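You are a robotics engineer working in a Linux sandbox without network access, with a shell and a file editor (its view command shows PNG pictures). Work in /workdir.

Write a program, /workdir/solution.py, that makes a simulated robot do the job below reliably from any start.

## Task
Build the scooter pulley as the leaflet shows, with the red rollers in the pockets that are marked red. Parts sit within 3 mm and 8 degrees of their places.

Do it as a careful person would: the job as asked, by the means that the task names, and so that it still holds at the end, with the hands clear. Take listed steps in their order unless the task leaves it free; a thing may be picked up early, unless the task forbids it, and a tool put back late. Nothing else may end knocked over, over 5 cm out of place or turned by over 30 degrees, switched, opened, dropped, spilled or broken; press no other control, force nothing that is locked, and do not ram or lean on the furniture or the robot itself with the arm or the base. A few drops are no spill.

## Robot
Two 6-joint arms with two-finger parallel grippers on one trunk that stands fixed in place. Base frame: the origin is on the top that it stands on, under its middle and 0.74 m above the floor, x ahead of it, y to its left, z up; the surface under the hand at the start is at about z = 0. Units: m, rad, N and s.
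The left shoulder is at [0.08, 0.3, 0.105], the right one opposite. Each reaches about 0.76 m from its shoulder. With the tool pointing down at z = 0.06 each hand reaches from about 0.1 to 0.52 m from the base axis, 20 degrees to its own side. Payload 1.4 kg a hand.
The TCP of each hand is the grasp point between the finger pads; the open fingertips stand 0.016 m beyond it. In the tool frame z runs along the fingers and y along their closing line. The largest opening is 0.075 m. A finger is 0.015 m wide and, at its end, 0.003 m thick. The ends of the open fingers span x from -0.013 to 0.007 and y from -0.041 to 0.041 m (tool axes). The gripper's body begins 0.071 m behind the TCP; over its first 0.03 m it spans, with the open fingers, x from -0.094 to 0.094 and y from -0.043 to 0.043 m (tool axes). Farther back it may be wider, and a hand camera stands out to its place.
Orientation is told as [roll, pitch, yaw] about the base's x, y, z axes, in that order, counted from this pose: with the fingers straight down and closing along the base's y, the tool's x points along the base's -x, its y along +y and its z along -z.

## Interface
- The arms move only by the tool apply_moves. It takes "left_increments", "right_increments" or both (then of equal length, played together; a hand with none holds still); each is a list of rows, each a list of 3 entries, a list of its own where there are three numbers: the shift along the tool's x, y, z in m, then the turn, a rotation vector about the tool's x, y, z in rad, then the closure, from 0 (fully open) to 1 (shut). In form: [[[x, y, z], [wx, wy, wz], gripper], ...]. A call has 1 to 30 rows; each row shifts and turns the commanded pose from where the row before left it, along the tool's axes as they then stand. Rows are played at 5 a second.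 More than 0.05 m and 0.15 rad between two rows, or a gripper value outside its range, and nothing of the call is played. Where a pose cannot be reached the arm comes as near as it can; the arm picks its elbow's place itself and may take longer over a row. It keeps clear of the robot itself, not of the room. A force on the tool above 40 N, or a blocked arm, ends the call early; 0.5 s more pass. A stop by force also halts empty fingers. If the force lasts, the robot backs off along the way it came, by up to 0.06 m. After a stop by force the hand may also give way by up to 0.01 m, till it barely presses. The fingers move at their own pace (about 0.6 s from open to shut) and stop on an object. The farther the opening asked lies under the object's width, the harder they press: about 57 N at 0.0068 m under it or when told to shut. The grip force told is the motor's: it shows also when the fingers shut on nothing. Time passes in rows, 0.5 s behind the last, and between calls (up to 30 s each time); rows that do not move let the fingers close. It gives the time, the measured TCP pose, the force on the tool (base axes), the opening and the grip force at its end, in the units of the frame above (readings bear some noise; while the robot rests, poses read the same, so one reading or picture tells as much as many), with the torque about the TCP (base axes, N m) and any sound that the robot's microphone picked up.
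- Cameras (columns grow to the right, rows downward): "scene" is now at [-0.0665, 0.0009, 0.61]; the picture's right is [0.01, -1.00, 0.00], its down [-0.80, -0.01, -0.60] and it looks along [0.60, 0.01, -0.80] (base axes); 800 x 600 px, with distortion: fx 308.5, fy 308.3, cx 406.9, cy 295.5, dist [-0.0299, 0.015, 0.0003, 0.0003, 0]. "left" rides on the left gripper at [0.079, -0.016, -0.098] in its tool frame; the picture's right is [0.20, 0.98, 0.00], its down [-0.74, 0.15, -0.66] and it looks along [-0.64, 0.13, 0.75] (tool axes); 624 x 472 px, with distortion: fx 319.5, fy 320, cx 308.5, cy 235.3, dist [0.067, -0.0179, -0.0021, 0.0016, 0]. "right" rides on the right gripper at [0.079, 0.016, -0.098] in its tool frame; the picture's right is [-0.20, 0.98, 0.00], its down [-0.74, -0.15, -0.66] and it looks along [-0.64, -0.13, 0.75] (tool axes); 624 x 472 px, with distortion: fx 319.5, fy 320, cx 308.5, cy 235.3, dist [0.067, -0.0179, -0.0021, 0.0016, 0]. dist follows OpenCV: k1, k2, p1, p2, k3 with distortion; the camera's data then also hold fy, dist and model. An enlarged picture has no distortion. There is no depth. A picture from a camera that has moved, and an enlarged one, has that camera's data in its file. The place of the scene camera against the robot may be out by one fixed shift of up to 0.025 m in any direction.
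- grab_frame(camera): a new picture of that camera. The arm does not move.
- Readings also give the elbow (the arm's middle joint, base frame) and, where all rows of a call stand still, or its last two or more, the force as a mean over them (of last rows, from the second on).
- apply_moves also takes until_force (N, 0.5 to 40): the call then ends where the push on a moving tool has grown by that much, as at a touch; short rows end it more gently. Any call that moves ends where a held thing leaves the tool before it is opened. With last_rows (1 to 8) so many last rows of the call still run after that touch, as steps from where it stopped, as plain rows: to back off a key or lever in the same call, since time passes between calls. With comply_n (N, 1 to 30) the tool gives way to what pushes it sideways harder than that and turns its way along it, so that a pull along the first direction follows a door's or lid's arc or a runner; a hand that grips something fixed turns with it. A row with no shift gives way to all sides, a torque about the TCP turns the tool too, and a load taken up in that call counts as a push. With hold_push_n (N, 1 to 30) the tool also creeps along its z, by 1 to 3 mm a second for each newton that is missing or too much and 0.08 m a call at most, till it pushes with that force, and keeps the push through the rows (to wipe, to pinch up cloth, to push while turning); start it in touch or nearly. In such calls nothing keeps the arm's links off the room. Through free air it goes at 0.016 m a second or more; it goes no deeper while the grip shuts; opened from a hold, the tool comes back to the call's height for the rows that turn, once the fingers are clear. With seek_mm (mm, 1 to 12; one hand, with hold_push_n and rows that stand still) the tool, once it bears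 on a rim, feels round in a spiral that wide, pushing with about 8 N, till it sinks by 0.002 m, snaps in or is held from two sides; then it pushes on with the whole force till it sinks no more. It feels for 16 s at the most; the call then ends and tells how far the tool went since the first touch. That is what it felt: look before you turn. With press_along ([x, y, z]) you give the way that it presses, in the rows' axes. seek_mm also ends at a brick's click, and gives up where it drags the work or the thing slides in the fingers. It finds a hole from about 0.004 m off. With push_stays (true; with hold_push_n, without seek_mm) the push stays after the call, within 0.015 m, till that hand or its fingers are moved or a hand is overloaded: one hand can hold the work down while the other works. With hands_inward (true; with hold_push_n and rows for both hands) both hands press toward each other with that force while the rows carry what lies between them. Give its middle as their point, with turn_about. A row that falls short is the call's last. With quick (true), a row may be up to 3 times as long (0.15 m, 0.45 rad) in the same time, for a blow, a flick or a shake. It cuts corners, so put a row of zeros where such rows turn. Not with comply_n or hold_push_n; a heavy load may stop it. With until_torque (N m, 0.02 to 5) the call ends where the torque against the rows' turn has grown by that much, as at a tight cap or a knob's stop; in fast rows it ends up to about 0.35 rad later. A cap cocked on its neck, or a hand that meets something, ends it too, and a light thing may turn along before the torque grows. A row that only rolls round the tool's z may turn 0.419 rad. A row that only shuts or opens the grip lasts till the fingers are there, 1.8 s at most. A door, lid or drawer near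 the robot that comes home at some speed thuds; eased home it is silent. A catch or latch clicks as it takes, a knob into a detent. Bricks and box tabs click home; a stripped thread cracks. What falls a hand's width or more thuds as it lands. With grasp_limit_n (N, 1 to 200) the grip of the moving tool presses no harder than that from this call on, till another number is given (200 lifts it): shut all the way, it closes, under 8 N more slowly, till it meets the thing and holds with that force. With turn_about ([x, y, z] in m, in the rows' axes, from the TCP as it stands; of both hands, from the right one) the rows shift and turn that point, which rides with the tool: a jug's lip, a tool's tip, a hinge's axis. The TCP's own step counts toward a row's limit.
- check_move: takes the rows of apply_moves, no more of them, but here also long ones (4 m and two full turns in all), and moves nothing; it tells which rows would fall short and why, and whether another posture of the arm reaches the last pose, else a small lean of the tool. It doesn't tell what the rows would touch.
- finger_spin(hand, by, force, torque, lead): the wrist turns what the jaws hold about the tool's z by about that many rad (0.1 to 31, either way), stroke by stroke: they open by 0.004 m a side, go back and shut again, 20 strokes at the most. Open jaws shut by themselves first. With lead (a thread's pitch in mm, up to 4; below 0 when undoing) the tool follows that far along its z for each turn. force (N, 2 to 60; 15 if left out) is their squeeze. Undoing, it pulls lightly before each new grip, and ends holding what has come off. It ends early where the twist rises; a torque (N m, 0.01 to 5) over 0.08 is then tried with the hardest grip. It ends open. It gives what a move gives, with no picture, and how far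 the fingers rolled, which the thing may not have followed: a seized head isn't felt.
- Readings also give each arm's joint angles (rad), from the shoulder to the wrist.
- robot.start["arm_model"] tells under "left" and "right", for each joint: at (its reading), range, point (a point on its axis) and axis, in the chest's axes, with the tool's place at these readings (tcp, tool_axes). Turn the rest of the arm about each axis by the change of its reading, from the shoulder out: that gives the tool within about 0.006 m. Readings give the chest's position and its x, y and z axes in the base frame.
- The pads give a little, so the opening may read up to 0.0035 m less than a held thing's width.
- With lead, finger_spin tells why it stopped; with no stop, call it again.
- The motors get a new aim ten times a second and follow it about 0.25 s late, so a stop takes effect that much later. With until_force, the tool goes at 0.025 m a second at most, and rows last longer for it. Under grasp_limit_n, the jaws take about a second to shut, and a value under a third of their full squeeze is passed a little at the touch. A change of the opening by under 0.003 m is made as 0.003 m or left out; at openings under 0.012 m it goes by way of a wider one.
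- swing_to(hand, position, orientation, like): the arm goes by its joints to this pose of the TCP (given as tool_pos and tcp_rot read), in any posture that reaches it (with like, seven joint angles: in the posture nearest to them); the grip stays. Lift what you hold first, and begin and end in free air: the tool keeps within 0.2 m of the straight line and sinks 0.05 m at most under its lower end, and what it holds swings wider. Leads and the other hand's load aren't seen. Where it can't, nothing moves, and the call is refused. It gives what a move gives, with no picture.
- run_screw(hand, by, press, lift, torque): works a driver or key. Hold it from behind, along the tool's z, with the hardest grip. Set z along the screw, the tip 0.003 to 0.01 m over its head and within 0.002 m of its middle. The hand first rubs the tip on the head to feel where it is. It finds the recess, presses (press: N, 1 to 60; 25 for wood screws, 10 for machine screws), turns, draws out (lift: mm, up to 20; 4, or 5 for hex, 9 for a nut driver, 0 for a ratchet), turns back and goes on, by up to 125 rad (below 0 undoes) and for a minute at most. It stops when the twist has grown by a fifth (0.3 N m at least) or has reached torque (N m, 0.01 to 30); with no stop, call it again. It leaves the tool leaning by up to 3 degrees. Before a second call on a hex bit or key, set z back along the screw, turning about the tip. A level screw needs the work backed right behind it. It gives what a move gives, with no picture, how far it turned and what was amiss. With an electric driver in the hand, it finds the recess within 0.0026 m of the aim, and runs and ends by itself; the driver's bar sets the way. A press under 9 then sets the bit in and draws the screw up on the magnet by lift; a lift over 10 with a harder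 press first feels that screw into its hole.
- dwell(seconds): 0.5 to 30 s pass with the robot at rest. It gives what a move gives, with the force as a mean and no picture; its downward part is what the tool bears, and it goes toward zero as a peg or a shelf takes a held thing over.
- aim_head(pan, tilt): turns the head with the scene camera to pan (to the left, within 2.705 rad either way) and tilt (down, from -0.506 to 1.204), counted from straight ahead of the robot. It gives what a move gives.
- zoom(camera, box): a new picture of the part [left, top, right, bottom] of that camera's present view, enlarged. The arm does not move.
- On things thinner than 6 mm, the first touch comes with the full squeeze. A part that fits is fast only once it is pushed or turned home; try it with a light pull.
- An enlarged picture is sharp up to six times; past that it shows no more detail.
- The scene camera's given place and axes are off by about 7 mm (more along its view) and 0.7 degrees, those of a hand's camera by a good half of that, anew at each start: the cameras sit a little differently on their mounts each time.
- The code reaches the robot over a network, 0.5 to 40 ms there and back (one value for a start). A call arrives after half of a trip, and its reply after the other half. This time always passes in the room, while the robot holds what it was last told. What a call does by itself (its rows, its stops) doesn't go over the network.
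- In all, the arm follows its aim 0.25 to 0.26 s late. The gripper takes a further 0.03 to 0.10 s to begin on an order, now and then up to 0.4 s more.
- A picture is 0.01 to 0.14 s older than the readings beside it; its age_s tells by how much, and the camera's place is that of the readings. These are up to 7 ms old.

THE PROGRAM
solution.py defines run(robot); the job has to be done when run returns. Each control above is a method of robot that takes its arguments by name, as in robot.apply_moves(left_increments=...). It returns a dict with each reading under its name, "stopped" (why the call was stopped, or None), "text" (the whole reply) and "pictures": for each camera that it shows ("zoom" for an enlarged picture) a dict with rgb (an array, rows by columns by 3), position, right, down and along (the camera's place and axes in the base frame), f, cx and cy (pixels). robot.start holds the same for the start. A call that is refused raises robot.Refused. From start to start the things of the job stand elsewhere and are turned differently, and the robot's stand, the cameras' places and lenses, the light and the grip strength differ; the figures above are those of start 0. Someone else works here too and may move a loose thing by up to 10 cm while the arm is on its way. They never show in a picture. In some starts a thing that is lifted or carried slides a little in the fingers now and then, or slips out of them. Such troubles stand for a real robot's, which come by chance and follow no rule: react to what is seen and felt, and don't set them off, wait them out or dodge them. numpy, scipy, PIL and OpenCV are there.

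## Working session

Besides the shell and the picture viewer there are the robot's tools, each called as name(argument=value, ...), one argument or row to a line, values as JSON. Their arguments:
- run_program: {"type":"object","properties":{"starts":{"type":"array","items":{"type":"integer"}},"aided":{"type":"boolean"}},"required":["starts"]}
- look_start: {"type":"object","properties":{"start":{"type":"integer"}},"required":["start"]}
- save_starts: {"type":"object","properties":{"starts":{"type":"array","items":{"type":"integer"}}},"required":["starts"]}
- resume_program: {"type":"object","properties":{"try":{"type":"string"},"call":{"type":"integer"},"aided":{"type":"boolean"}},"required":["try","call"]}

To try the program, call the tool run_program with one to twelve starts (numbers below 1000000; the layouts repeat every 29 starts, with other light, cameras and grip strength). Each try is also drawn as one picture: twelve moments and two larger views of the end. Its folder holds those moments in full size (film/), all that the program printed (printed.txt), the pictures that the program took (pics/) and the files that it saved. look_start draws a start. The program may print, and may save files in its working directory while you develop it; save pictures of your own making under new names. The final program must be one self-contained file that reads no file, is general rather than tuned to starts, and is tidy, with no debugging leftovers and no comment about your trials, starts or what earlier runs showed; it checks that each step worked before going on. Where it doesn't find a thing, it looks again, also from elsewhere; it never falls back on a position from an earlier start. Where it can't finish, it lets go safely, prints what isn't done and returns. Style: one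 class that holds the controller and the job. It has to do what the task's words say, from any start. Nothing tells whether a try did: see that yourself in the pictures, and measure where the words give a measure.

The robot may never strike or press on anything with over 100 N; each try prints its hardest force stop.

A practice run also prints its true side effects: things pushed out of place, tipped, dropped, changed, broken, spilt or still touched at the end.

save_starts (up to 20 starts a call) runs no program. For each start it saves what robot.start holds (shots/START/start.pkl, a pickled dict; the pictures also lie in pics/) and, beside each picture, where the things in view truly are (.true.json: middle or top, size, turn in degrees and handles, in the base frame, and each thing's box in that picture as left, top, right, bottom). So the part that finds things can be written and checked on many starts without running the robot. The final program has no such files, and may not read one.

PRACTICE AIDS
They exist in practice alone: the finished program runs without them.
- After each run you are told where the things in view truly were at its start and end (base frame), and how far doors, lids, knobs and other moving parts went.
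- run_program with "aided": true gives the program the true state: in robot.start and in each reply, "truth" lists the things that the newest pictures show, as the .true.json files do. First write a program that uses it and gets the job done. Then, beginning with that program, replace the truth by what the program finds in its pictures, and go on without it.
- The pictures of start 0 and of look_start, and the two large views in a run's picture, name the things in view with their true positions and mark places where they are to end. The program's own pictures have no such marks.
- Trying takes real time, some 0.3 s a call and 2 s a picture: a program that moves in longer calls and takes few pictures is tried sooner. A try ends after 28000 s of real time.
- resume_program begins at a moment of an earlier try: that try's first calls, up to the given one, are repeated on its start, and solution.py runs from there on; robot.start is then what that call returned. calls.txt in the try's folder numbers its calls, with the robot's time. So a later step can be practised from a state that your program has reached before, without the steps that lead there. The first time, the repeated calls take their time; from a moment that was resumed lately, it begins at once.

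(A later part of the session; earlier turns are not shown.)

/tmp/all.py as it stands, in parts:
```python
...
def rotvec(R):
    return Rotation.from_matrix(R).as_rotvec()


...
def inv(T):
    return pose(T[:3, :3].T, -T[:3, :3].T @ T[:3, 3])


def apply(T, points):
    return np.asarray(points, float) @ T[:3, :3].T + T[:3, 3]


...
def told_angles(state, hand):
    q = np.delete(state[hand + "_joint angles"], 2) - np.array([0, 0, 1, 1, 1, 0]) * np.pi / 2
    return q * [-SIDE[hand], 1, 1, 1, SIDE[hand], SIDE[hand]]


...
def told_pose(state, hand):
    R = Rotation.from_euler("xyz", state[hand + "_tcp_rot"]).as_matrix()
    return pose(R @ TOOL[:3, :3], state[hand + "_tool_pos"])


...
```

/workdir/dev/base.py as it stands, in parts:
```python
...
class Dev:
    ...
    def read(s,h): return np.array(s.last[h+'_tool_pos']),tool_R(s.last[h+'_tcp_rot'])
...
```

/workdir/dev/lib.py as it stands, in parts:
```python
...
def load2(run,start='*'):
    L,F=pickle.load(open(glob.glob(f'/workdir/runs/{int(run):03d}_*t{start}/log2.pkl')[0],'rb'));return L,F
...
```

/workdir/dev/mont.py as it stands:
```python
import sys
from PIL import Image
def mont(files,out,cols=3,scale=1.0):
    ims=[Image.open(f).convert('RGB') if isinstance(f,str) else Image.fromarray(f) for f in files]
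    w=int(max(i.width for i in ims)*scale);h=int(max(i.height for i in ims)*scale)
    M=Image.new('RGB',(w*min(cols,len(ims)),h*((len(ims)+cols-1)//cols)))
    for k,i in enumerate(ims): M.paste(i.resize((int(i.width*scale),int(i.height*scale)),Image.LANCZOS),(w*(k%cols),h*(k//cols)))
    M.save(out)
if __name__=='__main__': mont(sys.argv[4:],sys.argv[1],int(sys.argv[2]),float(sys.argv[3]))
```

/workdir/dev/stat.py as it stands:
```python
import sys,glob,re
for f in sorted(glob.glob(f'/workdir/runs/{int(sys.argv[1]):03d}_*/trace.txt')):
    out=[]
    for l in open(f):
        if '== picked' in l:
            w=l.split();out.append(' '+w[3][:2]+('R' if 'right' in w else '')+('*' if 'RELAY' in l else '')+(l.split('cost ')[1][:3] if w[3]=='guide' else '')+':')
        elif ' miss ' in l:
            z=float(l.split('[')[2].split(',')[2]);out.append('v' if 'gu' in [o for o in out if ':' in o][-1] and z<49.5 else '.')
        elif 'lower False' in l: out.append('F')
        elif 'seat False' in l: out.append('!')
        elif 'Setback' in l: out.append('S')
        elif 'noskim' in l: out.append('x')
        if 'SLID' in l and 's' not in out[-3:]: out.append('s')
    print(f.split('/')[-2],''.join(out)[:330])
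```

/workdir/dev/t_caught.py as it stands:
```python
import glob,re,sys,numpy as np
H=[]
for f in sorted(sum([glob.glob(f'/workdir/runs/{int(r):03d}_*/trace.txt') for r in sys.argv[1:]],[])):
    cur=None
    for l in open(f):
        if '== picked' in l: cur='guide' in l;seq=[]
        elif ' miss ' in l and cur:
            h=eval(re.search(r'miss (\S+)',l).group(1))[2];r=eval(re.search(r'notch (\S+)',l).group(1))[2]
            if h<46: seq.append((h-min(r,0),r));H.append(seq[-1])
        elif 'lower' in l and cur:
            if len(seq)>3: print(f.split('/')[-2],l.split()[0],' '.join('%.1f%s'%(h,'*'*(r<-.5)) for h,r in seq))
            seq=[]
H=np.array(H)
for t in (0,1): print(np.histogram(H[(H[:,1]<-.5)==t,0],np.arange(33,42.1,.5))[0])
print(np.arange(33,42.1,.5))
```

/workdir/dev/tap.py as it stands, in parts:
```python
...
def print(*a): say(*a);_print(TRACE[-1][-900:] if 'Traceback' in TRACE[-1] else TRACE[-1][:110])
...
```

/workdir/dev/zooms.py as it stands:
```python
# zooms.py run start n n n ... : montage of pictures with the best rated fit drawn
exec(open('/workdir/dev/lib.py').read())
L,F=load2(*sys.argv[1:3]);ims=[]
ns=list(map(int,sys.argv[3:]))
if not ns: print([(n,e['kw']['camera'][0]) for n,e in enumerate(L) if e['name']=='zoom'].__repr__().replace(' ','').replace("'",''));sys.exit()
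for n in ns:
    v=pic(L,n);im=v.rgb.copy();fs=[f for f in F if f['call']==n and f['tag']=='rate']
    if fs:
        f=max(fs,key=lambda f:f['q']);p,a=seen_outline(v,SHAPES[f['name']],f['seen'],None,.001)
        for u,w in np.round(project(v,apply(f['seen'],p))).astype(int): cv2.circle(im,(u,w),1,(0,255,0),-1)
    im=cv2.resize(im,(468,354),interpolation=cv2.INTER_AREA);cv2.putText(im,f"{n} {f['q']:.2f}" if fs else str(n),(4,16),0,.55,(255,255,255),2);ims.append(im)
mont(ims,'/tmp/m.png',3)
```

run_program(
  starts=[128,129,130,131,132,133,134,135,136,137,141,143],
  aided=true,
)

```text
start 128: the program ran to its end; ended at 534 s after 319 calls; force stops 0; side effects: none; picture: runs/038_start128/film.png
truly, at the start (base frame, m): red roller middle [0.27, 0.143, 0.024], turned -51.0 degrees; yellow roller middle [0.463, 0.302, 0.024], turned -51.0 degrees; red roller middle [0.228, 0.108, 0.024], turned -51.0 degrees; yellow roller middle [0.506, 0.337, 0.024], turned -51.0 degrees; red roller middle [0.185, 0.073, 0.024], turned -51.0 degrees; yellow roller middle [0.548, 0.372, 0.024], turned -51.0 degrees; pulley boss middle [0.486, 0.254, 0.029], turned -74.0 degrees; ramp plate middle [0.625, 0.279, 0.03], turned -141.0 degrees; guide shoe middle [0.48, 0.078, 0.023], turned 50.0 degrees; guide shoe middle [0.537, 0.159, 0.023], turned -33.0 degrees; guide shoe middle [0.292, -0.048, 0.023], turned -155.0 degrees; pulley sheave middle [0.408, 0.172, 0.037], turned -141.0 degrees; pulley board middle [0.421, 0.157, 0.015], turned -141.0 degrees; leaflet middle [0.583, -0.04, 0.133], turned -141.0 degrees
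truly, at the end (base frame, m): yellow roller middle [0.384, 0.18, 0.034], turned 162.0 degrees; yellow roller middle [0.427, 0.189, 0.034], turned 42.0 degrees; yellow roller middle [0.413, 0.147, 0.034], turned -78.0 degrees; pulley boss middle [0.408, 0.172, 0.029], turned -72.0 degrees; ramp plate middle [0.407, 0.172, 0.051], turned -139.0 degrees; guide shoe middle [0.382, 0.203, 0.049], turned 130.0 degrees; guide shoe middle [0.447, 0.179, 0.049], turned 11.0 degrees; guide shoe middle [0.394, 0.134, 0.049], turned -109.0 degrees
[317] The pulley is built.

start 129: the program ran to its end; ended at 627 s after 371 calls; force stops 0; side effects: none; picture: runs/038_start129/film.png
truly, at the start (base frame, m): red roller middle [0.294, 0.116, 0.024], turned -48.0 degrees; yellow roller middle [0.481, 0.282, 0.024], turned -48.0 degrees; red roller middle [0.253, 0.08, 0.024], turned -48.0 degrees; yellow roller middle [0.522, 0.319, 0.024], turned -48.0 degrees; red roller middle [0.212, 0.043, 0.024], turned -48.0 degrees; yellow roller middle [0.563, 0.355, 0.024], turned -48.0 degrees; pulley boss middle [0.492, 0.009, 0.029], turned 124.0 degrees; ramp plate middle [0.643, 0.265, 0.03], turned -138.0 degrees; guide shoe middle [0.625, 0.137, 0.023], turned -125.0 degrees; guide shoe middle [0.408, -0.049, 0.023], turned -12.0 degrees; guide shoe middle [0.195, -0.058, 0.023], turned -121.0 degrees; pulley sheave middle [0.431, 0.15, 0.037], turned -138.0 degrees; pulley board middle [0.444, 0.135, 0.015], turned -138.0 degrees; leaflet middle [0.613, -0.055, 0.133], turned -138.0 degrees
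truly, at the end (base frame, m): yellow roller middle [0.45, 0.168, 0.034], turned 41.0 degrees; yellow roller middle [0.407, 0.16, 0.034], turned 161.0 degrees; yellow roller middle [0.436, 0.126, 0.034], turned -80.0 degrees; pulley boss middle [0.431, 0.151, 0.029], turned 147.0 degrees; ramp plate middle [0.431, 0.152, 0.051], turned -19.0 degrees; guide shoe middle [0.405, 0.182, 0.049], turned 131.0 degrees; guide shoe middle [0.418, 0.113, 0.049], turned -109.0 degrees; guide shoe middle [0.471, 0.159, 0.049], turned 10.0 degrees
[105] Setback: the red roller is no longer where it was seen
[368] The pulley is built.

start 130: the program ran to its end; ended at 565 s after 348 calls; force stops 0; side effects: none; picture: runs/038_start130/film.png
truly, at the start (base frame, m): red roller middle [0.28, 0.13, 0.024], turned -51.0 degrees; yellow roller middle [0.474, 0.286, 0.024], turned -51.0 degrees; red roller middle [0.237, 0.095, 0.024], turned -51.0 degrees; yellow roller middle [0.517, 0.321, 0.024], turned -51.0 degrees; red roller middle [0.194, 0.061, 0.024], turned -51.0 degrees; yellow roller middle [0.56, 0.355, 0.024], turned -51.0 degrees; pulley boss middle [0.525, 0.274, 0.029], turned 156.0 degrees; ramp plate middle [0.636, 0.261, 0.03], turned -141.0 degrees; guide shoe middle [0.486, 0.075, 0.023], turned -91.0 degrees; guide shoe middle [0.369, 0.093, 0.023], turned 51.0 degrees; guide shoe middle [0.187, -0.037, 0.023], turned -173.0 degrees; pulley sheave middle [0.418, 0.157, 0.037], turned -141.0 degrees; pulley board middle [0.43, 0.142, 0.015], turned -141.0 degrees; leaflet middle [0.59, -0.057, 0.133], turned -141.0 degrees
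truly, at the end (base frame, m): yellow roller middle [0.426, 0.134, 0.034], turned -73.0 degrees; yellow roller middle [0.394, 0.164, 0.034], turned 167.0 degrees; yellow roller middle [0.436, 0.176, 0.034], turned 46.0 degrees; pulley boss middle [0.418, 0.158, 0.029], turned 152.0 degrees; ramp plate middle [0.419, 0.158, 0.051], turned -134.0 degrees; guide shoe middle [0.457, 0.169, 0.049], turned 16.0 degrees; guide shoe middle [0.389, 0.186, 0.049], turned 137.0 degrees; guide shoe middle [0.409, 0.118, 0.049], turned -103.0 degrees
[346] The pulley is built.

start 131: the program ran to its end; ended at 560 s after 325 calls; force stops 0; side effects: none; picture: runs/038_start131/film.png
truly, at the start (base frame, m): red roller middle [0.25, 0.09, 0.024], turned -39.0 degrees; yellow roller middle [0.408, 0.284, 0.024], turned -39.0 degrees; red roller middle [0.216, 0.047, 0.024], turned -39.0 degrees; yellow roller middle [0.443, 0.327, 0.024], turned -39.0 degrees; red roller middle [0.181, 0.005, 0.024], turned -39.0 degrees; yellow roller middle [0.477, 0.369, 0.024], turned -39.0 degrees; pulley boss middle [0.393, -0.071, 0.029], turned 138.0 degrees; ramp plate middle [0.571, 0.293, 0.03], turned -129.0 degrees; guide shoe middle [0.273, 0.0, 0.023], turned -92.0 degrees; guide shoe middle [0.463, 0.095, 0.023], turned 125.0 degrees; guide shoe middle [0.14, -0.065, 0.023], turned -127.0 degrees; pulley sheave middle [0.38, 0.146, 0.037], turned -129.0 degrees; pulley board middle [0.395, 0.133, 0.015], turned -129.0 degrees; leaflet middle [0.593, -0.027, 0.133], turned -129.0 degrees
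truly, at the end (base frame, m): yellow roller middle [0.396, 0.166, 0.034], turned 51.0 degrees; yellow roller middle [0.355, 0.15, 0.034], turned 171.0 degrees; yellow roller middle [0.389, 0.122, 0.034], turned -71.0 degrees; pulley boss middle [0.38, 0.146, 0.029], turned 159.0 degrees; ramp plate middle [0.381, 0.146, 0.051], turned -129.0 degrees; guide shoe middle [0.373, 0.106, 0.049], turned -100.0 degrees; guide shoe middle [0.349, 0.172, 0.049], turned 141.0 degrees; guide shoe middle [0.418, 0.16, 0.049], turned 21.0 degrees
[322] The pulley is built.

start 132: the program ran to its end; ended at 601 s after 344 calls; force stops 0; side effects: none; picture: runs/038_start132/film.png
truly, at the start (base frame, m): red roller middle [0.441, -0.322, 0.024], turned 48.0 degrees; yellow roller middle [0.254, -0.156, 0.024], turned 48.0 degrees; red roller middle [0.482, -0.358, 0.024], turned 48.0 degrees; yellow roller middle [0.213, -0.119, 0.024], turned 48.0 degrees; red roller middle [0.523, -0.395, 0.024], turned 48.0 degrees; yellow roller middle [0.172, -0.082, 0.024], turned 48.0 degrees; pulley boss middle [0.585, -0.247, 0.029], turned 105.0 degrees; ramp plate middle [0.252, 0.008, 0.03], turned -42.0 degrees; guide shoe middle [0.402, -0.097, 0.023], turned 54.0 degrees; guide shoe middle [0.509, -0.096, 0.023], turned -111.0 degrees; guide shoe middle [0.629, -0.367, 0.023], turned 150.0 degrees; pulley sheave middle [0.391, -0.19, 0.037], turned -42.0 degrees; pulley board middle [0.404, -0.175, 0.015], turned -42.0 degrees; leaflet middle [0.561, 0.03, 0.133], turned -43.0 degrees
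truly, at the end (base frame, m): pulley boss middle [0.391, -0.191, 0.029], turned 108.0 degrees; ramp plate middle [0.391, -0.191, 0.051], turned -42.0 degrees; guide shoe middle [0.431, -0.199, 0.049], turned -12.0 degrees; guide shoe middle [0.364, -0.221, 0.049], turned -131.0 degrees; guide shoe middle [0.378, -0.152, 0.049], turned 108.0 degrees
[65] Setback: the red roller is no longer where it was seen
[342] The pulley is built.

start 133: the program ran to its end; ended at 604 s after 352 calls; force stops 0; side effects: none; picture: runs/038_start133/film.png
truly, at the start (base frame, m): red roller middle [0.292, 0.116, 0.024], turned -51.0 degrees; yellow roller middle [0.487, 0.273, 0.024], turned -51.0 degrees; red roller middle [0.249, 0.081, 0.024], turned -51.0 degrees; yellow roller middle [0.53, 0.307, 0.024], turned -51.0 degrees; red roller middle [0.206, 0.047, 0.024], turned -51.0 degrees; yellow roller middle [0.572, 0.341, 0.024], turned -51.0 degrees; pulley boss middle [0.534, 0.118, 0.029], turned 144.0 degrees; ramp plate middle [0.648, 0.248, 0.03], turned -141.0 degrees; guide shoe middle [0.471, 0.243, 0.023], turned 5.0 degrees; guide shoe middle [0.314, 0.086, 0.023], turned 175.0 degrees; guide shoe middle [0.209, -0.074, 0.023], turned -164.0 degrees; pulley sheave middle [0.43, 0.143, 0.037], turned -141.0 degrees; pulley board middle [0.443, 0.128, 0.015], turned -141.0 degrees; leaflet middle [0.603, -0.071, 0.133], turned -141.0 degrees
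truly, at the end (base frame, m): yellow roller middle [0.405, 0.153, 0.034], turned 157.0 degrees; yellow roller middle [0.433, 0.118, 0.034], turned -83.0 degrees; yellow roller middle [0.45, 0.158, 0.034], turned -143.0 degrees; pulley boss middle [0.43, 0.143, 0.029], turned 138.0 degrees; ramp plate middle [0.429, 0.144, 0.051], turned -23.0 degrees; guide shoe middle [0.47, 0.149, 0.049], turned 7.0 degrees; guide shoe middle [0.414, 0.107, 0.049], turned -113.0 degrees; guide shoe middle [0.405, 0.176, 0.049], turned 127.0 degrees
[251] Setback: a move ended early: stopped in row 7 (left hand): the held thing left the tool; the commanded p
[350] The pulley is built.

start 134: the program ran to its end; ended at 651 s after 359 calls; force stops 0; side effects: none; picture: runs/038_start134/film.png
truly, at the start (base frame, m): red roller middle [0.26, 0.099, 0.024], turned -41.0 degrees; yellow roller middle [0.424, 0.288, 0.024], turned -41.0 degrees; red roller middle [0.223, 0.058, 0.024], turned -41.0 degrees; yellow roller middle [0.46, 0.329, 0.024], turned -41.0 degrees; red roller middle [0.187, 0.016, 0.024], turned -41.0 degrees; yellow roller middle [0.496, 0.371, 0.024], turned -41.0 degrees; pulley boss middle [0.383, -0.039, 0.029], turned 51.0 degrees; ramp plate middle [0.587, 0.291, 0.03], turned -131.0 degrees; guide shoe middle [0.259, -0.011, 0.023], turned 150.0 degrees; guide shoe middle [0.307, 0.091, 0.023], turned -119.0 degrees; guide shoe middle [0.187, -0.104, 0.023], turned 103.0 degrees; pulley sheave middle [0.391, 0.151, 0.037], turned -131.0 degrees; pulley board middle [0.406, 0.137, 0.015], turned -131.0 degrees; leaflet middle [0.594, -0.046, 0.133], turned -131.0 degrees
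truly, at the end (base frame, m): yellow roller middle [0.408, 0.169, 0.034], turned 49.0 degrees; yellow roller middle [0.367, 0.156, 0.034], turned 166.0 degrees; yellow roller middle [0.399, 0.126, 0.034], turned -73.0 degrees; pulley boss middle [0.391, 0.15, 0.029], turned 55.0 degrees; ramp plate middle [0.391, 0.151, 0.051], turned -132.0 degrees; guide shoe middle [0.361, 0.178, 0.049], turned 138.0 degrees; guide shoe middle [0.383, 0.111, 0.049], turned -102.0 degrees; guide shoe middle [0.43, 0.163, 0.049], turned 18.0 degrees
[262] Setback: the guide shoe is no longer where it was seen
[357] The pulley is built.

start 135: the program ran to its end; ended at 628 s after 392 calls; force stops 0; side effects: none; picture: runs/038_start135/film.png
truly, at the start (base frame, m): red roller middle [0.226, 0.151, 0.024], turned 6.0 degrees; yellow roller middle [0.2, 0.4, 0.024], turned 6.0 degrees; red roller middle [0.231, 0.097, 0.024], turned 6.0 degrees; yellow roller middle [0.195, 0.455, 0.024], turned 6.0 degrees; red roller middle [0.237, 0.042, 0.024], turned 6.0 degrees; yellow roller middle [0.189, 0.509, 0.024], turned 6.0 degrees; pulley boss middle [0.425, 0.23, 0.029], turned 2.0 degrees; ramp plate middle [0.309, 0.522, 0.03], turned -84.0 degrees; guide shoe middle [0.344, 0.382, 0.023], turned 17.0 degrees; guide shoe middle [0.375, 0.115, 0.023], turned -81.0 degrees; guide shoe middle [0.372, 0.058, 0.023], turned -38.0 degrees; pulley sheave middle [0.278, 0.282, 0.037], turned -84.0 degrees; pulley board middle [0.298, 0.284, 0.015], turned -84.0 degrees
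truly, at the end (base frame, m): yellow roller middle [0.301, 0.271, 0.034], turned -25.0 degrees; yellow roller middle [0.275, 0.308, 0.034], turned 95.0 degrees; pulley boss middle [0.278, 0.282, 0.029], turned 2.0 degrees; ramp plate middle [0.278, 0.281, 0.051], turned -85.0 degrees; guide shoe middle [0.301, 0.248, 0.049], turned -55.0 degrees; guide shoe middle [0.238, 0.278, 0.049], turned -175.0 degrees; guide shoe middle [0.295, 0.318, 0.049], turned 65.0 degrees; pulley sheave middle [0.278, 0.281, 0.037], turned -85.0 degrees; pulley board middle [0.298, 0.284, 0.015], turned -84.0 degrees
[268] Setback: a move ended early: stopped in row 12 (left hand): the held thing left the tool; the commanded 
[388] The pulley is built.

start 136: the program ran to its end; ended at 579 s after 338 calls; force stops 0; side effects: none; picture: runs/038_start136/film.png
truly, at the start (base frame, m): red roller middle [0.267, 0.097, 0.024], turned -40.0 degrees; yellow roller middle [0.427, 0.289, 0.024], turned -40.0 degrees; red roller middle [0.231, 0.054, 0.024], turned -40.0 degrees; yellow roller middle [0.462, 0.331, 0.024], turned -40.0 degrees; red roller middle [0.196, 0.012, 0.024], turned -40.0 degrees; yellow roller middle [0.497, 0.373, 0.024], turned -40.0 degrees; pulley boss middle [0.301, 0.058, 0.029], turned 120.0 degrees; ramp plate middle [0.59, 0.296, 0.03], turned -130.0 degrees; guide shoe middle [0.302, -0.026, 0.023], turned -84.0 degrees; guide shoe middle [0.507, 0.088, 0.023], turned -79.0 degrees; guide shoe middle [0.218, -0.13, 0.023], turned 56.0 degrees; pulley sheave middle [0.397, 0.151, 0.037], turned -130.0 degrees; pulley board middle [0.412, 0.138, 0.015], turned -130.0 degrees; leaflet middle [0.584, -0.049, 0.133],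 turned -130.0 degrees
truly, at the end (base frame, m): yellow roller middle [0.405, 0.126, 0.034], turned -72.0 degrees; yellow roller middle [0.415, 0.171, 0.034], turned -132.0 degrees; yellow roller middle [0.372, 0.156, 0.034], turned 167.0 degrees; pulley boss middle [0.397, 0.151, 0.029], turned 126.0 degrees; ramp plate middle [0.397, 0.152, 0.051], turned -12.0 degrees; guide shoe middle [0.436, 0.164, 0.049], turned 18.0 degrees; guide shoe middle [0.389, 0.112, 0.049], turned -102.0 degrees; guide shoe middle [0.367, 0.178, 0.049], turned 137.0 degrees
[103] Setback: the red roller is no longer where it was seen
[335] The pulley is built.

start 137: the program ran to its end; ended at 579 s after 337 calls; force stops 0; side effects: none; picture: runs/038_start137/film.png
truly, at the start (base frame, m): red roller middle [0.282, 0.13, 0.024], turned -48.0 degrees; yellow roller middle [0.469, 0.296, 0.024], turned -48.0 degrees; red roller middle [0.241, 0.094, 0.024], turned -48.0 degrees; yellow roller middle [0.511, 0.333, 0.024], turned -48.0 degrees; red roller middle [0.2, 0.057, 0.024], turned -48.0 degrees; yellow roller middle [0.552, 0.369, 0.024], turned -48.0 degrees; pulley boss middle [0.53, 0.261, 0.029], turned 103.0 degrees; ramp plate middle [0.632, 0.279, 0.03], turned -138.0 degrees; guide shoe middle [0.38, -0.045, 0.023], turned 41.0 degrees; guide shoe middle [0.372, 0.009, 0.023], turned -30.0 degrees; guide shoe middle [0.224, -0.107, 0.023], turned 38.0 degrees; pulley sheave middle [0.419, 0.164, 0.037], turned -138.0 degrees; pulley board middle [0.433, 0.149, 0.015], turned -138.0 degrees; leaflet middle [0.615, -0.035, 0.133], turned -138.0 degrees
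truly, at the end (base frame, m): yellow roller middle [0.396, 0.173, 0.034], turned 160.0 degrees; yellow roller middle [0.439, 0.18, 0.034], turned 39.0 degrees; yellow roller middle [0.425, 0.138, 0.034], turned -80.0 degrees; pulley boss middle [0.419, 0.164, 0.029], turned 96.0 degrees; ramp plate middle [0.419, 0.164, 0.051], turned -20.0 degrees; guide shoe middle [0.406, 0.126, 0.049], turned -110.0 degrees; guide shoe middle [0.459, 0.171, 0.049], turned 10.0 degrees; guide shoe middle [0.393, 0.195, 0.049], turned 130.0 degrees
[334] The pulley is built.

start 141: the program ran to its end; ended at 848 s after 489 calls; force stops 0; side effects: none; picture: runs/038_start141/film.png
truly, at the start (base frame, m): red roller middle [0.371, 0.01, 0.024], turned -93.0 degrees; yellow roller middle [0.62, -0.005, 0.024], turned -93.0 degrees; red roller middle [0.316, 0.013, 0.024], turned -93.0 degrees; yellow roller middle [0.675, -0.008, 0.024], turned -93.0 degrees; red roller middle [0.261, 0.017, 0.024], turned -93.0 degrees; yellow roller middle [0.73, -0.011, 0.024], turned -93.0 degrees; pulley boss middle [0.358, -0.123, 0.029], turned 92.0 degrees; ramp plate middle [0.723, -0.131, 0.03], turned 177.0 degrees; guide shoe middle [0.467, -0.169, 0.023], turned -2.0 degrees; guide shoe middle [0.375, -0.027, 0.023], turned 5.0 degrees; guide shoe middle [0.216, -0.051, 0.023], turned 65.0 degrees; leaflet middle [0.483, -0.347, 0.133], turned 179.0 degrees; pulley board middle [0.49, -0.082, 0.015], turned 177.0 degrees; pulley sheave middle [0.492, -0.062, 0.037], turned 177.0 degrees
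truly, at the end (base frame, m): yellow roller middle [0.477, -0.084, 0.034], turned 56.0 degrees; red roller middle [0.466, -0.06, 0.034], turned 175.0 degrees; pulley boss middle [0.492, -0.062, 0.029], turned -61.0 degrees; ramp plate middle [0.492, -0.062, 0.051], turned -65.0 degrees; guide shoe middle [0.525, -0.085, 0.049], turned -34.0 degrees; guide shoe middle [0.455, -0.08, 0.049], turned -154.0 degrees; guide shoe middle [0.495, -0.022, 0.049], turned 86.0 degrees; leaflet middle [0.483, -0.347, 0.133], turned 179.0 degrees; pulley board middle [0.49, -0.082, 0.015], turned 177.0 degrees; pulley sheave middle [0.492, -0.062, 0.037], turned 176.0 degrees
[487] The pulley is built.

start 143: the program ran to its end; ended at 1407 s after 777 calls; force stops 0; side effects: none; picture: runs/038_start143/film.png
truly, at the start (base frame, m): red roller middle [0.409, 0.02, 0.024], turned -90.0 degrees; yellow roller middle [0.659, 0.019, 0.024], turned -90.0 degrees; red roller middle [0.354, 0.02, 0.024], turned -90.0 degrees; yellow roller middle [0.714, 0.018, 0.024], turned -90.0 degrees; red roller middle [0.299, 0.02, 0.024], turned -90.0 degrees; yellow roller middle [0.769, 0.018, 0.024], turned -90.0 degrees; pulley boss middle [0.348, -0.186, 0.029], turned 110.0 degrees; ramp plate middle [0.768, -0.102, 0.03], turned 180.0 degrees; guide shoe middle [0.385, -0.104, 0.023], turned -39.0 degrees; guide shoe middle [0.602, -0.196, 0.023], turned 142.0 degrees; guide shoe middle [0.22, -0.061, 0.023], turned 56.0 degrees; leaflet middle [0.536, -0.323, 0.133], turned 180.0 degrees; pulley board middle [0.534, -0.066, 0.015], turned 180.0 degrees; pulley sheave middle [0.534, -0.046, 0.037], turned 180.0 degrees
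truly, at the end (base frame, m): yellow roller middle [0.497, -0.045, 0.034], turned -120.0 degrees; yellow roller middle [0.497, 0.0, 0.034], turned -60.0 degrees; red roller middle [0.484, -0.023, 0.034], turned 0.0 degrees; pulley boss middle [0.509, -0.022, 0.029], turned 118.0 degrees; ramp plate middle [0.509, -0.022, 0.051], turned -60.0 degrees; guide shoe middle [0.474, -0.042, 0.049], turned -150.0 degrees; guide shoe middle [0.544, -0.042, 0.049], turned -31.0 degrees; guide shoe middle [0.509, 0.018, 0.049], turned 90.0 degrees; leaflet middle [0.536, -0.323, 0.133], turned 180.0 degrees; pulley board middle [0.508, -0.042, 0.015], turned 180.0 degrees; pulley sheave middle [0.509, -0.022, 0.037], turned 180.0 degrees
[341] drew board [-28.0,28.5,-0.0] now [498.6,-22.2] 179.6
[670] Setback: the guide shoe does not go into its seat
[774] The pulley is built.
```

```bash
cd /workdir; python dev/verdict.py 38; python dev/stat.py 38; python dev/t_caught.py 38; awk '{n=substr($1,2)+0} n>=520&&n<=700' runs/038_start143/trace.txt | sed 's/ q [0-9. ]*held/ H/' | cut -c1-170
```

```text
038_start128 OK worst 1.3 mm 2 deg sheave turned 2.0 force 6 []
038_start129 OK worst 1.1 mm 2 deg sheave turned -1.0 force 8 []
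038_start130 OK worst 1.5 mm 1 deg sheave turned 8.0 force 7 []
038_start131 OK worst 1.4 mm 1 deg sheave turned -1.0 force 5 []
038_start132 OK worst 1.4 mm 2 deg sheave turned 0.0 force 5 []
038_start133 OK worst 1.8 mm 2 deg sheave turned -2.0 force 6 []
038_start134 OK worst 1.7 mm 2 deg sheave turned -1.0 force 5 []
038_start135 OK worst 2.1 mm 0 deg sheave turned -1.0 force 6 []
038_start136 OK worst 1.7 mm 1 deg sheave turned -2.0 force 10 []
038_start137 OK worst 1.3 mm 1 deg sheave turned -2.0 force 6 []
038_start141 OK worst 1.5 mm 1 deg sheave turned -1.0 force 7 []
038_start143 OK worst 1.4 mm 1 deg sheave turned 0.0 force 19 []
038_start128  bo:..... re:... re:... re:.... ye:... ye:..s. ye:.s...s ra:..s.. gu0.3:..vv gu0.5:...vv gu1.0:...vv
038_start129  bo:..... re:... re:....S re:..... ye:... ye:... ye:.... ra:....... gu0.7:...vvvv gu2.1:...v gu*7.6: gu0.6:...vvv
038_start130  bo:..... re:... re:..... re:.... ye:.... ye:... ye:... ra:... gu0.4:..vvv gu0.5:..vvvvvvF...v gu0.3:..v
038_start131  bo:.... re:.... re:.... re:... ye:... ye:..... ye:... ra:....... gu0.4:..vv gu0.6:..v gu0.7:..vv
038_start132  boR:.....S reR:... reR:... reR:.... yeR:... yeR:... yeR:.... raR:.... guR0.8:....vv guR0.3:...v guR*7.4: guR0.4:..v
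038_start133  bo:... re:... re:.... re:... ye:... ye:..s. ye:..s.. ra:.s...s.. gu0.6:S gu0.5:..vv gu0.6:..vv gu0.3:..vv
038_start134  bo:.... re:.... re:.... re:.... ye:... ye:... ye:...... ra:... gu0.1:..vS gu0.8:...vv gu*4.8: gu0.7:..vvv
038_start135  bo:.... re:... re:... re:... ye:.... ye:... ye:... ra:S ra:.... gu0.5:..vvv gu1.1:..v gu1.7:...v
038_start136  bo:.... re:..... re:...S re:.... ye:.... ye:.... ye:... ra:... gu0.6:...vv gu0.6:...F..vvv gu1.1:..v
038_start137  bo:.... re:... re:.... re:...... ye:... ye:..s. ye:.... ra:... gu0.4:..vvvv gu0.7:..v gu0.5:....vvv
038_start141  boR:.... reR:... reR:x..... re:x..... yeR*: yeR:... yeR*:xx yeR:x.... yeR*: ye:....... raR*: raR:..... gu1.5:..vvv guR*4.4: guR0.9:...v guR*4.5: guR0.6:..vv
038_start143  boR:... reR:x....... reR:..... re:x......F.....F.......F... ye*:xx yeR:.... ye*:xx ye:x.... ye*: yeR: yeR:x......F.....F.. raR*:x ra:...... gu0.7:..s..vsvvvs guR2.3:....v......vvsvvvsvF.s...svvvsvvvsFxS ra:.s...s guR3.4:..v guR*7.8: guR0.6:x...v
038_start129 [285] 39.0* 39.1* 38.8* 36.4
038_start130 [298] 39.0* 39.0* 38.6* 38.8* 38.9* 38.8*
038_start137 [261] 38.6* 38.7* 38.5* 36.1*
038_start143 [536] 39.3 39.3 39.2 34.2
038_start143 [620] 41.7* 40.7* 41.3* 40.6* 40.4* 40.3*
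038_start143 [663] 41.6* 40.5* 39.0* 38.2* 38.4* 38.3*
[1 0 9 6 2 0 3 0 1 0 0 0 3 0 0 0 0 0]
[ 1  2  7  2  0  1  1  0  0  1  5 18 13  2  4  3  1  2]
[33.  33.5 34.  34.5 35.  35.5 36.  36.5 37.  37.5 38.  38.5 39.  39.5
 40.  40.5 41.  41.5 42. ]
[524]   miss [1.0,0.5,51.2,0.3,-0.2,-0.2] H [2.3,0.2,-0.8,0.4,1.2,0.1] SLID plate [0.7,-0.2,29.4,-0.2,-0.0,-0.3] notch [0.7,-0.5,0.9]
[528]   miss [0.8,-0.2,39.1,-0.3,2.4,-1.0] H [2.5,0.1,-0.7,0.3,3.2,0.5] SLID plate [0.6,-0.2,29.4,0.4,1.6,-0.4] notch [0.6,-0.5,-0.2]
[530]   miss [0.8,-0.3,38.9,-0.1,2.4,-0.6] H [2.5,0.1,-0.7,0.3,3.2,0.4] SLID plate [0.6,-0.2,29.4,0.4,1.9,-0.4] notch [0.6,-0.5,-0.4]
[532]   miss [0.6,-0.2,38.8,-0.3,2.6,-0.6] H [2.5,0.2,-0.6,0.2,3.3,0.4] SLID plate [0.4,-0.2,29.5,0.3,2.0,-0.6] notch [0.4,-0.6,-0.4]
[536]   miss [2.3,-0.4,33.7,-0.5,1.7,-0.2] H [2.6,0.0,-0.4,0.4,4.6,0.5] SLID plate [0.0,0.1,29.3,0.2,1.8,-0.4] notch [0.0,-0.2,-0.5]
[536]   lower True [2.3,-0.4,33.7,-0.5,1.7,-0.2] [2.2, 0.2, 2.4]
[541]   seat True [2.2,0.3,34.2,0.3,1.6,1.2] 0.75 [0.78 0.78 0.78 0.67 0.78 0.82 0.84 0.84 0.8 ] plate [-0.1,-0.0,29.2,0.2,0.1,0.0] notch [-0.1,0.0,0.6]
[547] sight gui0.86[-129.0,90.4,9.5]/0
[549] == picked guide shoe right  cost 2.38 gap 15.0 at [-5.7,-0.0,17.3] t 1029.6
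[552]   miss [11.2,-2.3,65.8,-1.1,0.1,-6.1] H [2.4,-0.1,-0.7,-0.1,0.0,-0.2]  plate [0.2,-0.1,28.8,0.4,0.6,-5.9] notch [-0.2,-3.9,0.3]
[556]   miss [-13.3,0.1,55.0,2.2,-1.6,3.7] H [2.4,-0.1,-0.8,-0.1,0.2,-0.1]  plate [-0.7,0.5,28.7,-0.3,-0.4,-2.3] notch [-0.1,-2.5,0.3]
[561]   miss [9.2,3.9,53.7,-2.4,0.3,1.3] H [2.4,-0.1,-0.8,-0.1,-0.3,-0.0]  plate [0.5,-0.0,28.7,0.1,0.5,0.9] notch [-0.2,1.0,0.3]
[564]   miss [-7.7,-1.1,51.4,0.7,0.1,0.4] H [2.6,-0.0,-0.9,-0.2,0.3,-0.1]  plate [0.2,0.3,28.3,0.7,-0.2,0.6] notch [-0.4,0.5,-0.7]
[569]   miss [3.0,-0.1,49.2,-1.1,0.4,0.6] H [2.5,0.0,-0.8,-0.5,0.1,-0.3]  plate [1.0,0.6,28.2,1.0,-0.0,1.1] notch [-1.0,1.3,-0.9]
[574]   miss [-4.3,-1.0,53.0,0.5,-0.3,0.7] H [2.5,-0.0,-0.9,-0.2,0.2,-0.0]  plate [1.0,0.6,28.1,0.7,-0.1,0.8] notch [-1.0,1.1,-0.9]
[577]   miss [5.6,1.8,52.3,-0.1,0.8,-0.1] H [2.5,0.0,-0.9,-0.2,-0.0,-0.1]  plate [0.9,0.5,28.4,0.6,-0.2,0.6] notch [-0.9,1.0,-0.5]
[581]   miss [-5.2,-1.0,52.6,0.0,-0.8,0.1] H [2.5,-0.0,-0.9,-0.2,0.4,-0.1]  plate [0.9,0.5,28.0,0.5,-0.4,1.0] notch [-0.9,1.2,-0.9]
[586]   miss [5.4,2.5,53.0,0.2,0.9,-0.3] H [2.6,-0.1,-1.0,-0.1,0.2,-0.0]  plate [0.9,0.5,28.4,0.7,-0.1,1.6] notch [-0.9,1.7,-0.5]
[591]   miss [-5.1,-0.2,56.0,0.2,-0.9,0.0] H [2.5,-0.0,-0.8,-0.3,0.3,-0.0]  plate [0.9,0.5,28.0,0.4,-0.5,1.0] notch [-0.9,1.2,-0.9]
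[595]   miss [0.7,1.2,51.2,-0.2,3.7,0.5] H [1.7,-0.1,-0.6,-0.2,-3.2,-0.1]  plate [1.0,0.4,28.3,0.9,0.1,1.2] notch [-0.9,1.5,-0.7]
[599]   miss [1.4,0.4,39.9,0.3,-3.8,-0.8] H [2.5,-0.0,-0.9,-0.3,0.3,-0.1]  plate [0.4,-0.0,28.1,1.6,-0.9,0.6] notch [-0.2,0.8,-1.8]
[603]   miss [2.9,0.5,39.0,0.0,5.1,-1.2] H [2.0,-0.1,-1.1,-0.3,-4.1,-0.2] SLID plate [0.5,0.7,28.1,1.8,-0.5,-1.1] notch [-0.9,-0.7,-1.7]
[607]   miss [2.6,0.5,39.6,-0.1,-3.7,-0.8] H [2.3,-0.1,-0.8,-0.5,-0.8,-0.2] SLID plate [0.4,0.8,28.0,1.7,-0.6,-1.6] notch [-0.9,-1.1,-1.7]
[611]   miss [2.7,0.6,38.9,0.4,3.7,-0.1] H [1.7,-0.2,-0.8,-0.4,-4.1,-0.2] SLID plate [0.4,0.8,28.1,1.8,-0.5,-2.0] notch [-1.0,-1.5,-1.7]
[615]   miss [2.3,0.6,38.5,0.3,-0.9,0.1] H [1.6,-0.2,-0.3,-0.5,-3.1,-0.1] SLID plate [0.2,0.8,27.9,1.9,-0.5,-2.1] notch [-0.8,-1.7,-1.9]
[619]   miss [2.4,0.0,38.6,0.6,0.5,0.6] H [1.6,-0.2,-0.5,-0.2,-3.4,-0.1] SLID plate [0.2,0.8,28.0,1.8,-0.3,-2.0] notch [-0.8,-1.6,-1.7]
[620]   lower False [0.1,1.5,44.4,1.5,0.3,0.6] [2.0, 2.8, 0.8]
[623]   miss [-0.9,1.9,55.9,0.4,-3.3,0.9] H [2.8,0.0,-1.4,-0.4,-0.5,-0.2] SLID plate [0.5,0.5,28.1,0.5,-0.1,-3.8] notch [-0.8,-2.5,-0.7]
[628]   miss [3.0,-2.3,52.1,0.1,-0.2,-0.2] H [2.5,-0.0,-1.0,-0.5,-0.1,-0.2] SLID plate [0.5,0.5,28.2,0.8,-0.2,-4.0] notch [-0.8,-2.6,-0.9]
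[633]   miss [0.5,1.6,53.8,0.4,4.1,0.5] H [2.0,-0.0,-1.2,-0.3,-4.1,-0.2] SLID plate [0.6,0.4,28.4,0.7,0.1,-5.0] notch [-0.8,-3.2,-0.5]
[638]   miss [-2.7,0.9,54.5,-0.6,-0.0,0.4] H [1.9,-0.0,-1.0,-0.6,-4.2,-0.3] SLID plate [0.4,0.5,28.5,0.3,-0.1,-0.1] notch [-0.6,-0.0,-0.2]
[642]   miss [2.8,0.4,39.7,0.7,-3.9,-0.2] H [2.5,-0.1,-1.0,-0.4,-0.2,-0.0] SLID plate [0.4,0.4,28.0,1.8,-0.9,-0.4] notch [-0.6,-0.1,-1.9]
[646]   miss [2.7,0.5,38.7,-0.1,4.7,0.2] H [1.7,-0.2,-0.7,-0.4,-4.3,-0.2] SLID plate [0.5,0.4,28.0,1.8,-0.6,-0.6] notch [-0.6,-0.2,-1.8]
[650]   miss [2.2,0.1,38.3,0.8,-0.7,0.3] H [1.8,-0.1,-0.7,-0.4,-3.6,0.0] SLID plate [0.5,0.5,28.2,0.5,-0.3,-0.5] notch [-0.6,-0.2,-0.7]
[654]   miss [2.3,-0.2,37.5,0.3,0.7,0.6] H [1.6,-0.1,-0.6,-0.4,-3.7,-0.0] SLID plate [0.4,0.6,28.2,0.6,-0.1,-0.3] notch [-0.7,-0.2,-0.7]
[658]   miss [2.4,-0.2,37.7,0.3,1.1,0.7] H [1.8,-0.1,-0.8,-0.4,-4.0,-0.1] SLID plate [0.4,0.6,28.2,0.6,-0.1,-0.3] notch [-0.7,-0.2,-0.7]
[662]   miss [2.4,-0.2,37.6,0.2,0.8,0.5] H [1.8,-0.1,-0.8,-0.4,-4.0,-0.1] SLID plate [0.4,0.6,28.3,0.6,-0.2,-0.2] notch [-0.7,-0.1,-0.7]
[663]   lower False [-0.0,0.9,43.5,0.5,0.8,0.5] [2.9, 3.2, 0.1]
[663]   noskim
[670] Setback: the guide shoe does not go into its seat
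[678] sight ram0.70[1.3,1.8,30.1]/0
[682] sight ram0.64[2.4,3.0,29.7]/0
[684] == picked ramp plate left  cost 2.07 gap 25.3 at [1.4,-0.0,22.9] t 1253.1
[685]   miss [0.6,-2.0,28.5,0.0,-0.2,2.0] H [-2.7,-0.0,0.2,0.8,-0.2,1.3] SLID 
[690]   miss [-0.4,1.1,28.5,0.2,0.0,-1.5] H [-2.7,-0.0,0.2,1.1,-0.2,1.7] SLID 
[692]   miss [-0.2,-0.0,28.5,0.4,0.0,-1.6] H [-2.7,-0.0,0.2,1.2,-0.2,1.9] SLID 
[694]   miss [-0.4,0.4,28.5,0.2,-0.2,0.1] H [-2.7,-0.1,0.2,1.1,-0.2,1.8] SLID 
[699]   seat True [-0.0,0.5,28.4,0.1,-0.1,0.1] 0.72 [0.71 0.71 0.72] 
```

```bash
cd /workdir; cat > dev/joints.py <<'E'
# joints.py run start hand word from to : readings, and the nearest such thing in the told tool frame
exec(open('/workdir/dev/lib.py').read())
L,F=load2(*sys.argv[1:3]);h=sys.argv[3]
np.set_printoptions(precision=1)
for n in range(int(sys.argv[5]),int(sys.argv[6])):
    r=L[n]['r']
    if r and h+'_tool_pos' in r:
        T=told_pose(r,h);q=told_angles(r,h)
        s=[np.array(x['centre']) for x in r.get('truth',[]) if sys.argv[4] in x['name']] or [T[:3,3]]
        s=min(s,key=lambda c:np.linalg.norm(c-T[:3,3]))
        print(n,L[n]['name'][:2],T[:3,3]*1e3,(q*1e3).round().astype(int),apply(inv(T),s)*1e3,r[h+'_contact_force'])
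    else:
        for f in F:
            if f['call']==n and f['tag']=='see': T=f['camera']@f['seen'];print(n,'   sheave',T[:3,3]*1e3,np.degrees(rotvec(T[:3,:3])))
E
python dev/joints.py 38 143 right shoe 549 596; python dev/zooms.py 038 143 552 556 561 569 599 619
```

```text
549 ap [363.5 -88.2  39.1] [ 939  469  201 -588 -515 1524] [-11.7  -4.1  11.6] [-0.9, -0.5, 1.3]
550 ap [537.7 -43.3  96. ] [  710  1094 -1126   -61  -502  1887] [ 1.4 -4.3 21.1] [-2.0, -3.3, -0.2]
551 sw [538.6 -42.9  95.4] [  709  1100 -1135   -60  -502  1887] [ 0.7 -4.2 20.1] [0.7, -0.4, 0.2]
552    sheave [487.6   0.7  16.2] [-0.4 -1.  63.2]
553 ap [527.8 -37.7  81.1] [ 723  881 -665 -368 -482 1986] [-7.9 -4.9 10.3] [2.8, 3.1, 0.4]
554 ap [528.1 -37.6  81.4] [ 723  883 -669 -368 -478 1988] [-7.9 -6.  10.7] [2.1, 1.8, 0.0]
555 ap [529.1 -37.8  80.6] [ 721  883 -665 -375 -482 1990] [-7.2 -5.2 10.2] [0.9, 0.9, -0.6]
556    sheave [498.2  -5.1  14.6] [-0.5  1.8 59.3]
557 ap [543.5 -44.5  82.8] [  695  1073 -1044  -131  -476  1944] [-2.9 -5.  17.1] [2.4, 1.5, 0.9]
558 ap [544.4 -43.7  82. ] [  696  1080 -1046  -136  -487  1941] [-1.6 -4.1 18.1] [2.9, 2.0, 1.2]
559 ap [543.  -43.8  81.9] [  698  1077 -1042  -131  -487  1944] [-2.4 -4.8 17.5] [-1.0, -0.4, 1.1]
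560 ap [542.7 -43.9  81.7] [  696  1068 -1025  -142  -482  1943] [-2.9 -4.5 17. ] [2.2, 1.9, 1.4]
561    sheave [491.8  -1.7  15.3] [ 0.8 -0.8 57.8]
562 ap [530.9 -43.3  77.6] [ 712  974 -831 -248 -476 1894] [-8.7 -4.3 11.7] [3.3, 3.8, 0.0]
563 ap [532.4 -43.   78.7] [ 710  972 -831 -253 -476 1897] [-8.3 -4.3 12.1] [1.9, 2.2, -0.2]
564    sheave [498.5  -5.6  15. ] [-0.1  0.  57.3]
565 ap [540.6 -46.3  79.8] [ 696 1028 -941 -196 -478 1904] [-6.2 -3.9 13.3] [2.3, 2.2, 0.4]
566 ap [540.3 -47.2  79.6] [ 695 1025 -932 -197 -478 1911] [-6.7 -5.  13.8] [3.3, 2.7, 0.7]
567 ap [539.5 -46.3  76.7] [ 698 1028 -927 -201 -478 1909] [-6.  -3.3 14.4] [2.2, 2.4, 0.6]
568 ap [538.3 -45.4  78.9] [ 702 1044 -967 -168 -482 1902] [-4.8 -3.4 15.2] [3.3, 3.6, 0.1]
569    sheave [494.4  -2.8  16.4] [-0.1 -0.1 56.8]
570 ap [535.2 -45.6  82.9] [ 705  993 -885 -218 -483 1885] [-7.2 -3.2 11.8] [3.2, 2.5, 0.5]
571 ap [535.7 -44.9  81.5] [ 707 1019 -925 -190 -490 1881] [-7.8 -3.9 13.2] [3.4, 4.2, 1.0]
572 ap [534.3 -43.3  77.9] [ 710 1028 -930 -189 -483 1878] [-6.1 -3.4 14.6] [3.2, 3.1, 0.2]
573 ap [534.5 -44.5  81.8] [ 707 1007 -908 -201 -482 1885] [-7.  -3.6 12.9] [2.7, 2.9, 0.2]
574    sheave [497.7  -4.9  16.4] [ 0.1  0.3 56.1]
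575 ap [538.7 -45.2  85.9] [  702  1059 -1023  -135  -483  1878] [-3.4 -4.5 17.1] [1.5, 2.0, 0.3]
576 ap [538.9 -44.9  82.2] [  702  1073 -1035  -128  -485  1878] [-3.  -4.3 16.5] [0.5, -0.8, -0.3]
577    sheave [492.4  -3.1  16.3] [-0.5 -0.1 56.3]
578 ap [532.8 -42.3  89.4] [ 717 1031 -976 -150 -499 1864] [-6.2 -4.4 14. ] [2.4, 2.4, 2.0]
579 ap [533.5 -42.7  82.9] [ 716 1031 -953 -170 -497 1868] [-7.1 -4.5 14. ] [3.6, 3.5, 0.7]
580 ap [532.8 -43.7  81.2] [ 714 1021 -927 -183 -497 1868] [-6.5 -3.5 13.6] [1.5, 2.5, 1.2]
581    sheave [496.9  -5.2  15.9] [-0.1  0.2 56.1]
582 ap [537.7 -45.1  80.9] [ 703 1047 -981 -159 -482 1880] [-3.1 -3.1 16.2] [-2.5, -1.8, -0.2]
583 ap [538.5 -45.   84.2] [  702  1065 -1028  -131  -482  1878] [-4.  -4.7 16. ] [-0.8, 0.7, 0.0]
584 ap [537.7 -45.1  82.2] [  703  1068 -1028  -129  -483  1878] [-2.9 -4.5 16.5] [-2.3, -1.4, -0.9]
585 ap [538.9 -44.5  82.9] [  702  1077 -1047  -121  -480  1876] [-3.6 -4.7 17. ] [2.0, 1.7, -0.2]
586    sheave [492.1  -3.1  16.1] [-0.6 -0.1 56.4]
587 ap [534.1 -46.   81.7] [ 710 1018 -920 -187 -501 1874] [-6.6 -3.6 12.9] [2.9, 1.9, 0.6]
588 ap [532.9 -44.8  80.9] [ 714 1031 -944 -166 -501 1868] [-6.  -2.8 13.6] [2.7, 1.7, 0.5]
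589 ap [532.9 -45.1  80.1] [ 712 1019 -918 -185 -497 1871] [-5.7 -2.9 12.8] [1.7, 1.8, 0.8]
590 ap [532.3 -42.5  84. ] [ 717 1026 -946 -170 -497 1866] [-6.4 -3.6 14.5] [1.7, 2.4, 1.2]
591    sheave [495.5  -4.3  14.9] [-0.   0.4 56.3]
592 ap [537.1 -43.3  85. ] [  707  1054 -1012  -138  -483  1876] [-4.  -3.8 15.8] [-1.3, -0.5, -0.1]
593 ap [536.6 -45.6  77. ] [ 703 1052 -978 -157 -480 1881] [-5.6 -4.2 14.9] [2.5, 2.5, 0.2]
594 ap [536.8 -44.8  81.3] [ 705 1052 -992 -149 -483 1880] [-4.9 -3.9 15.7] [2.3, 2.3, -0.4]
595    sheave [494.   -3.9  16.1] [-0.2  0.1 56.1]
```

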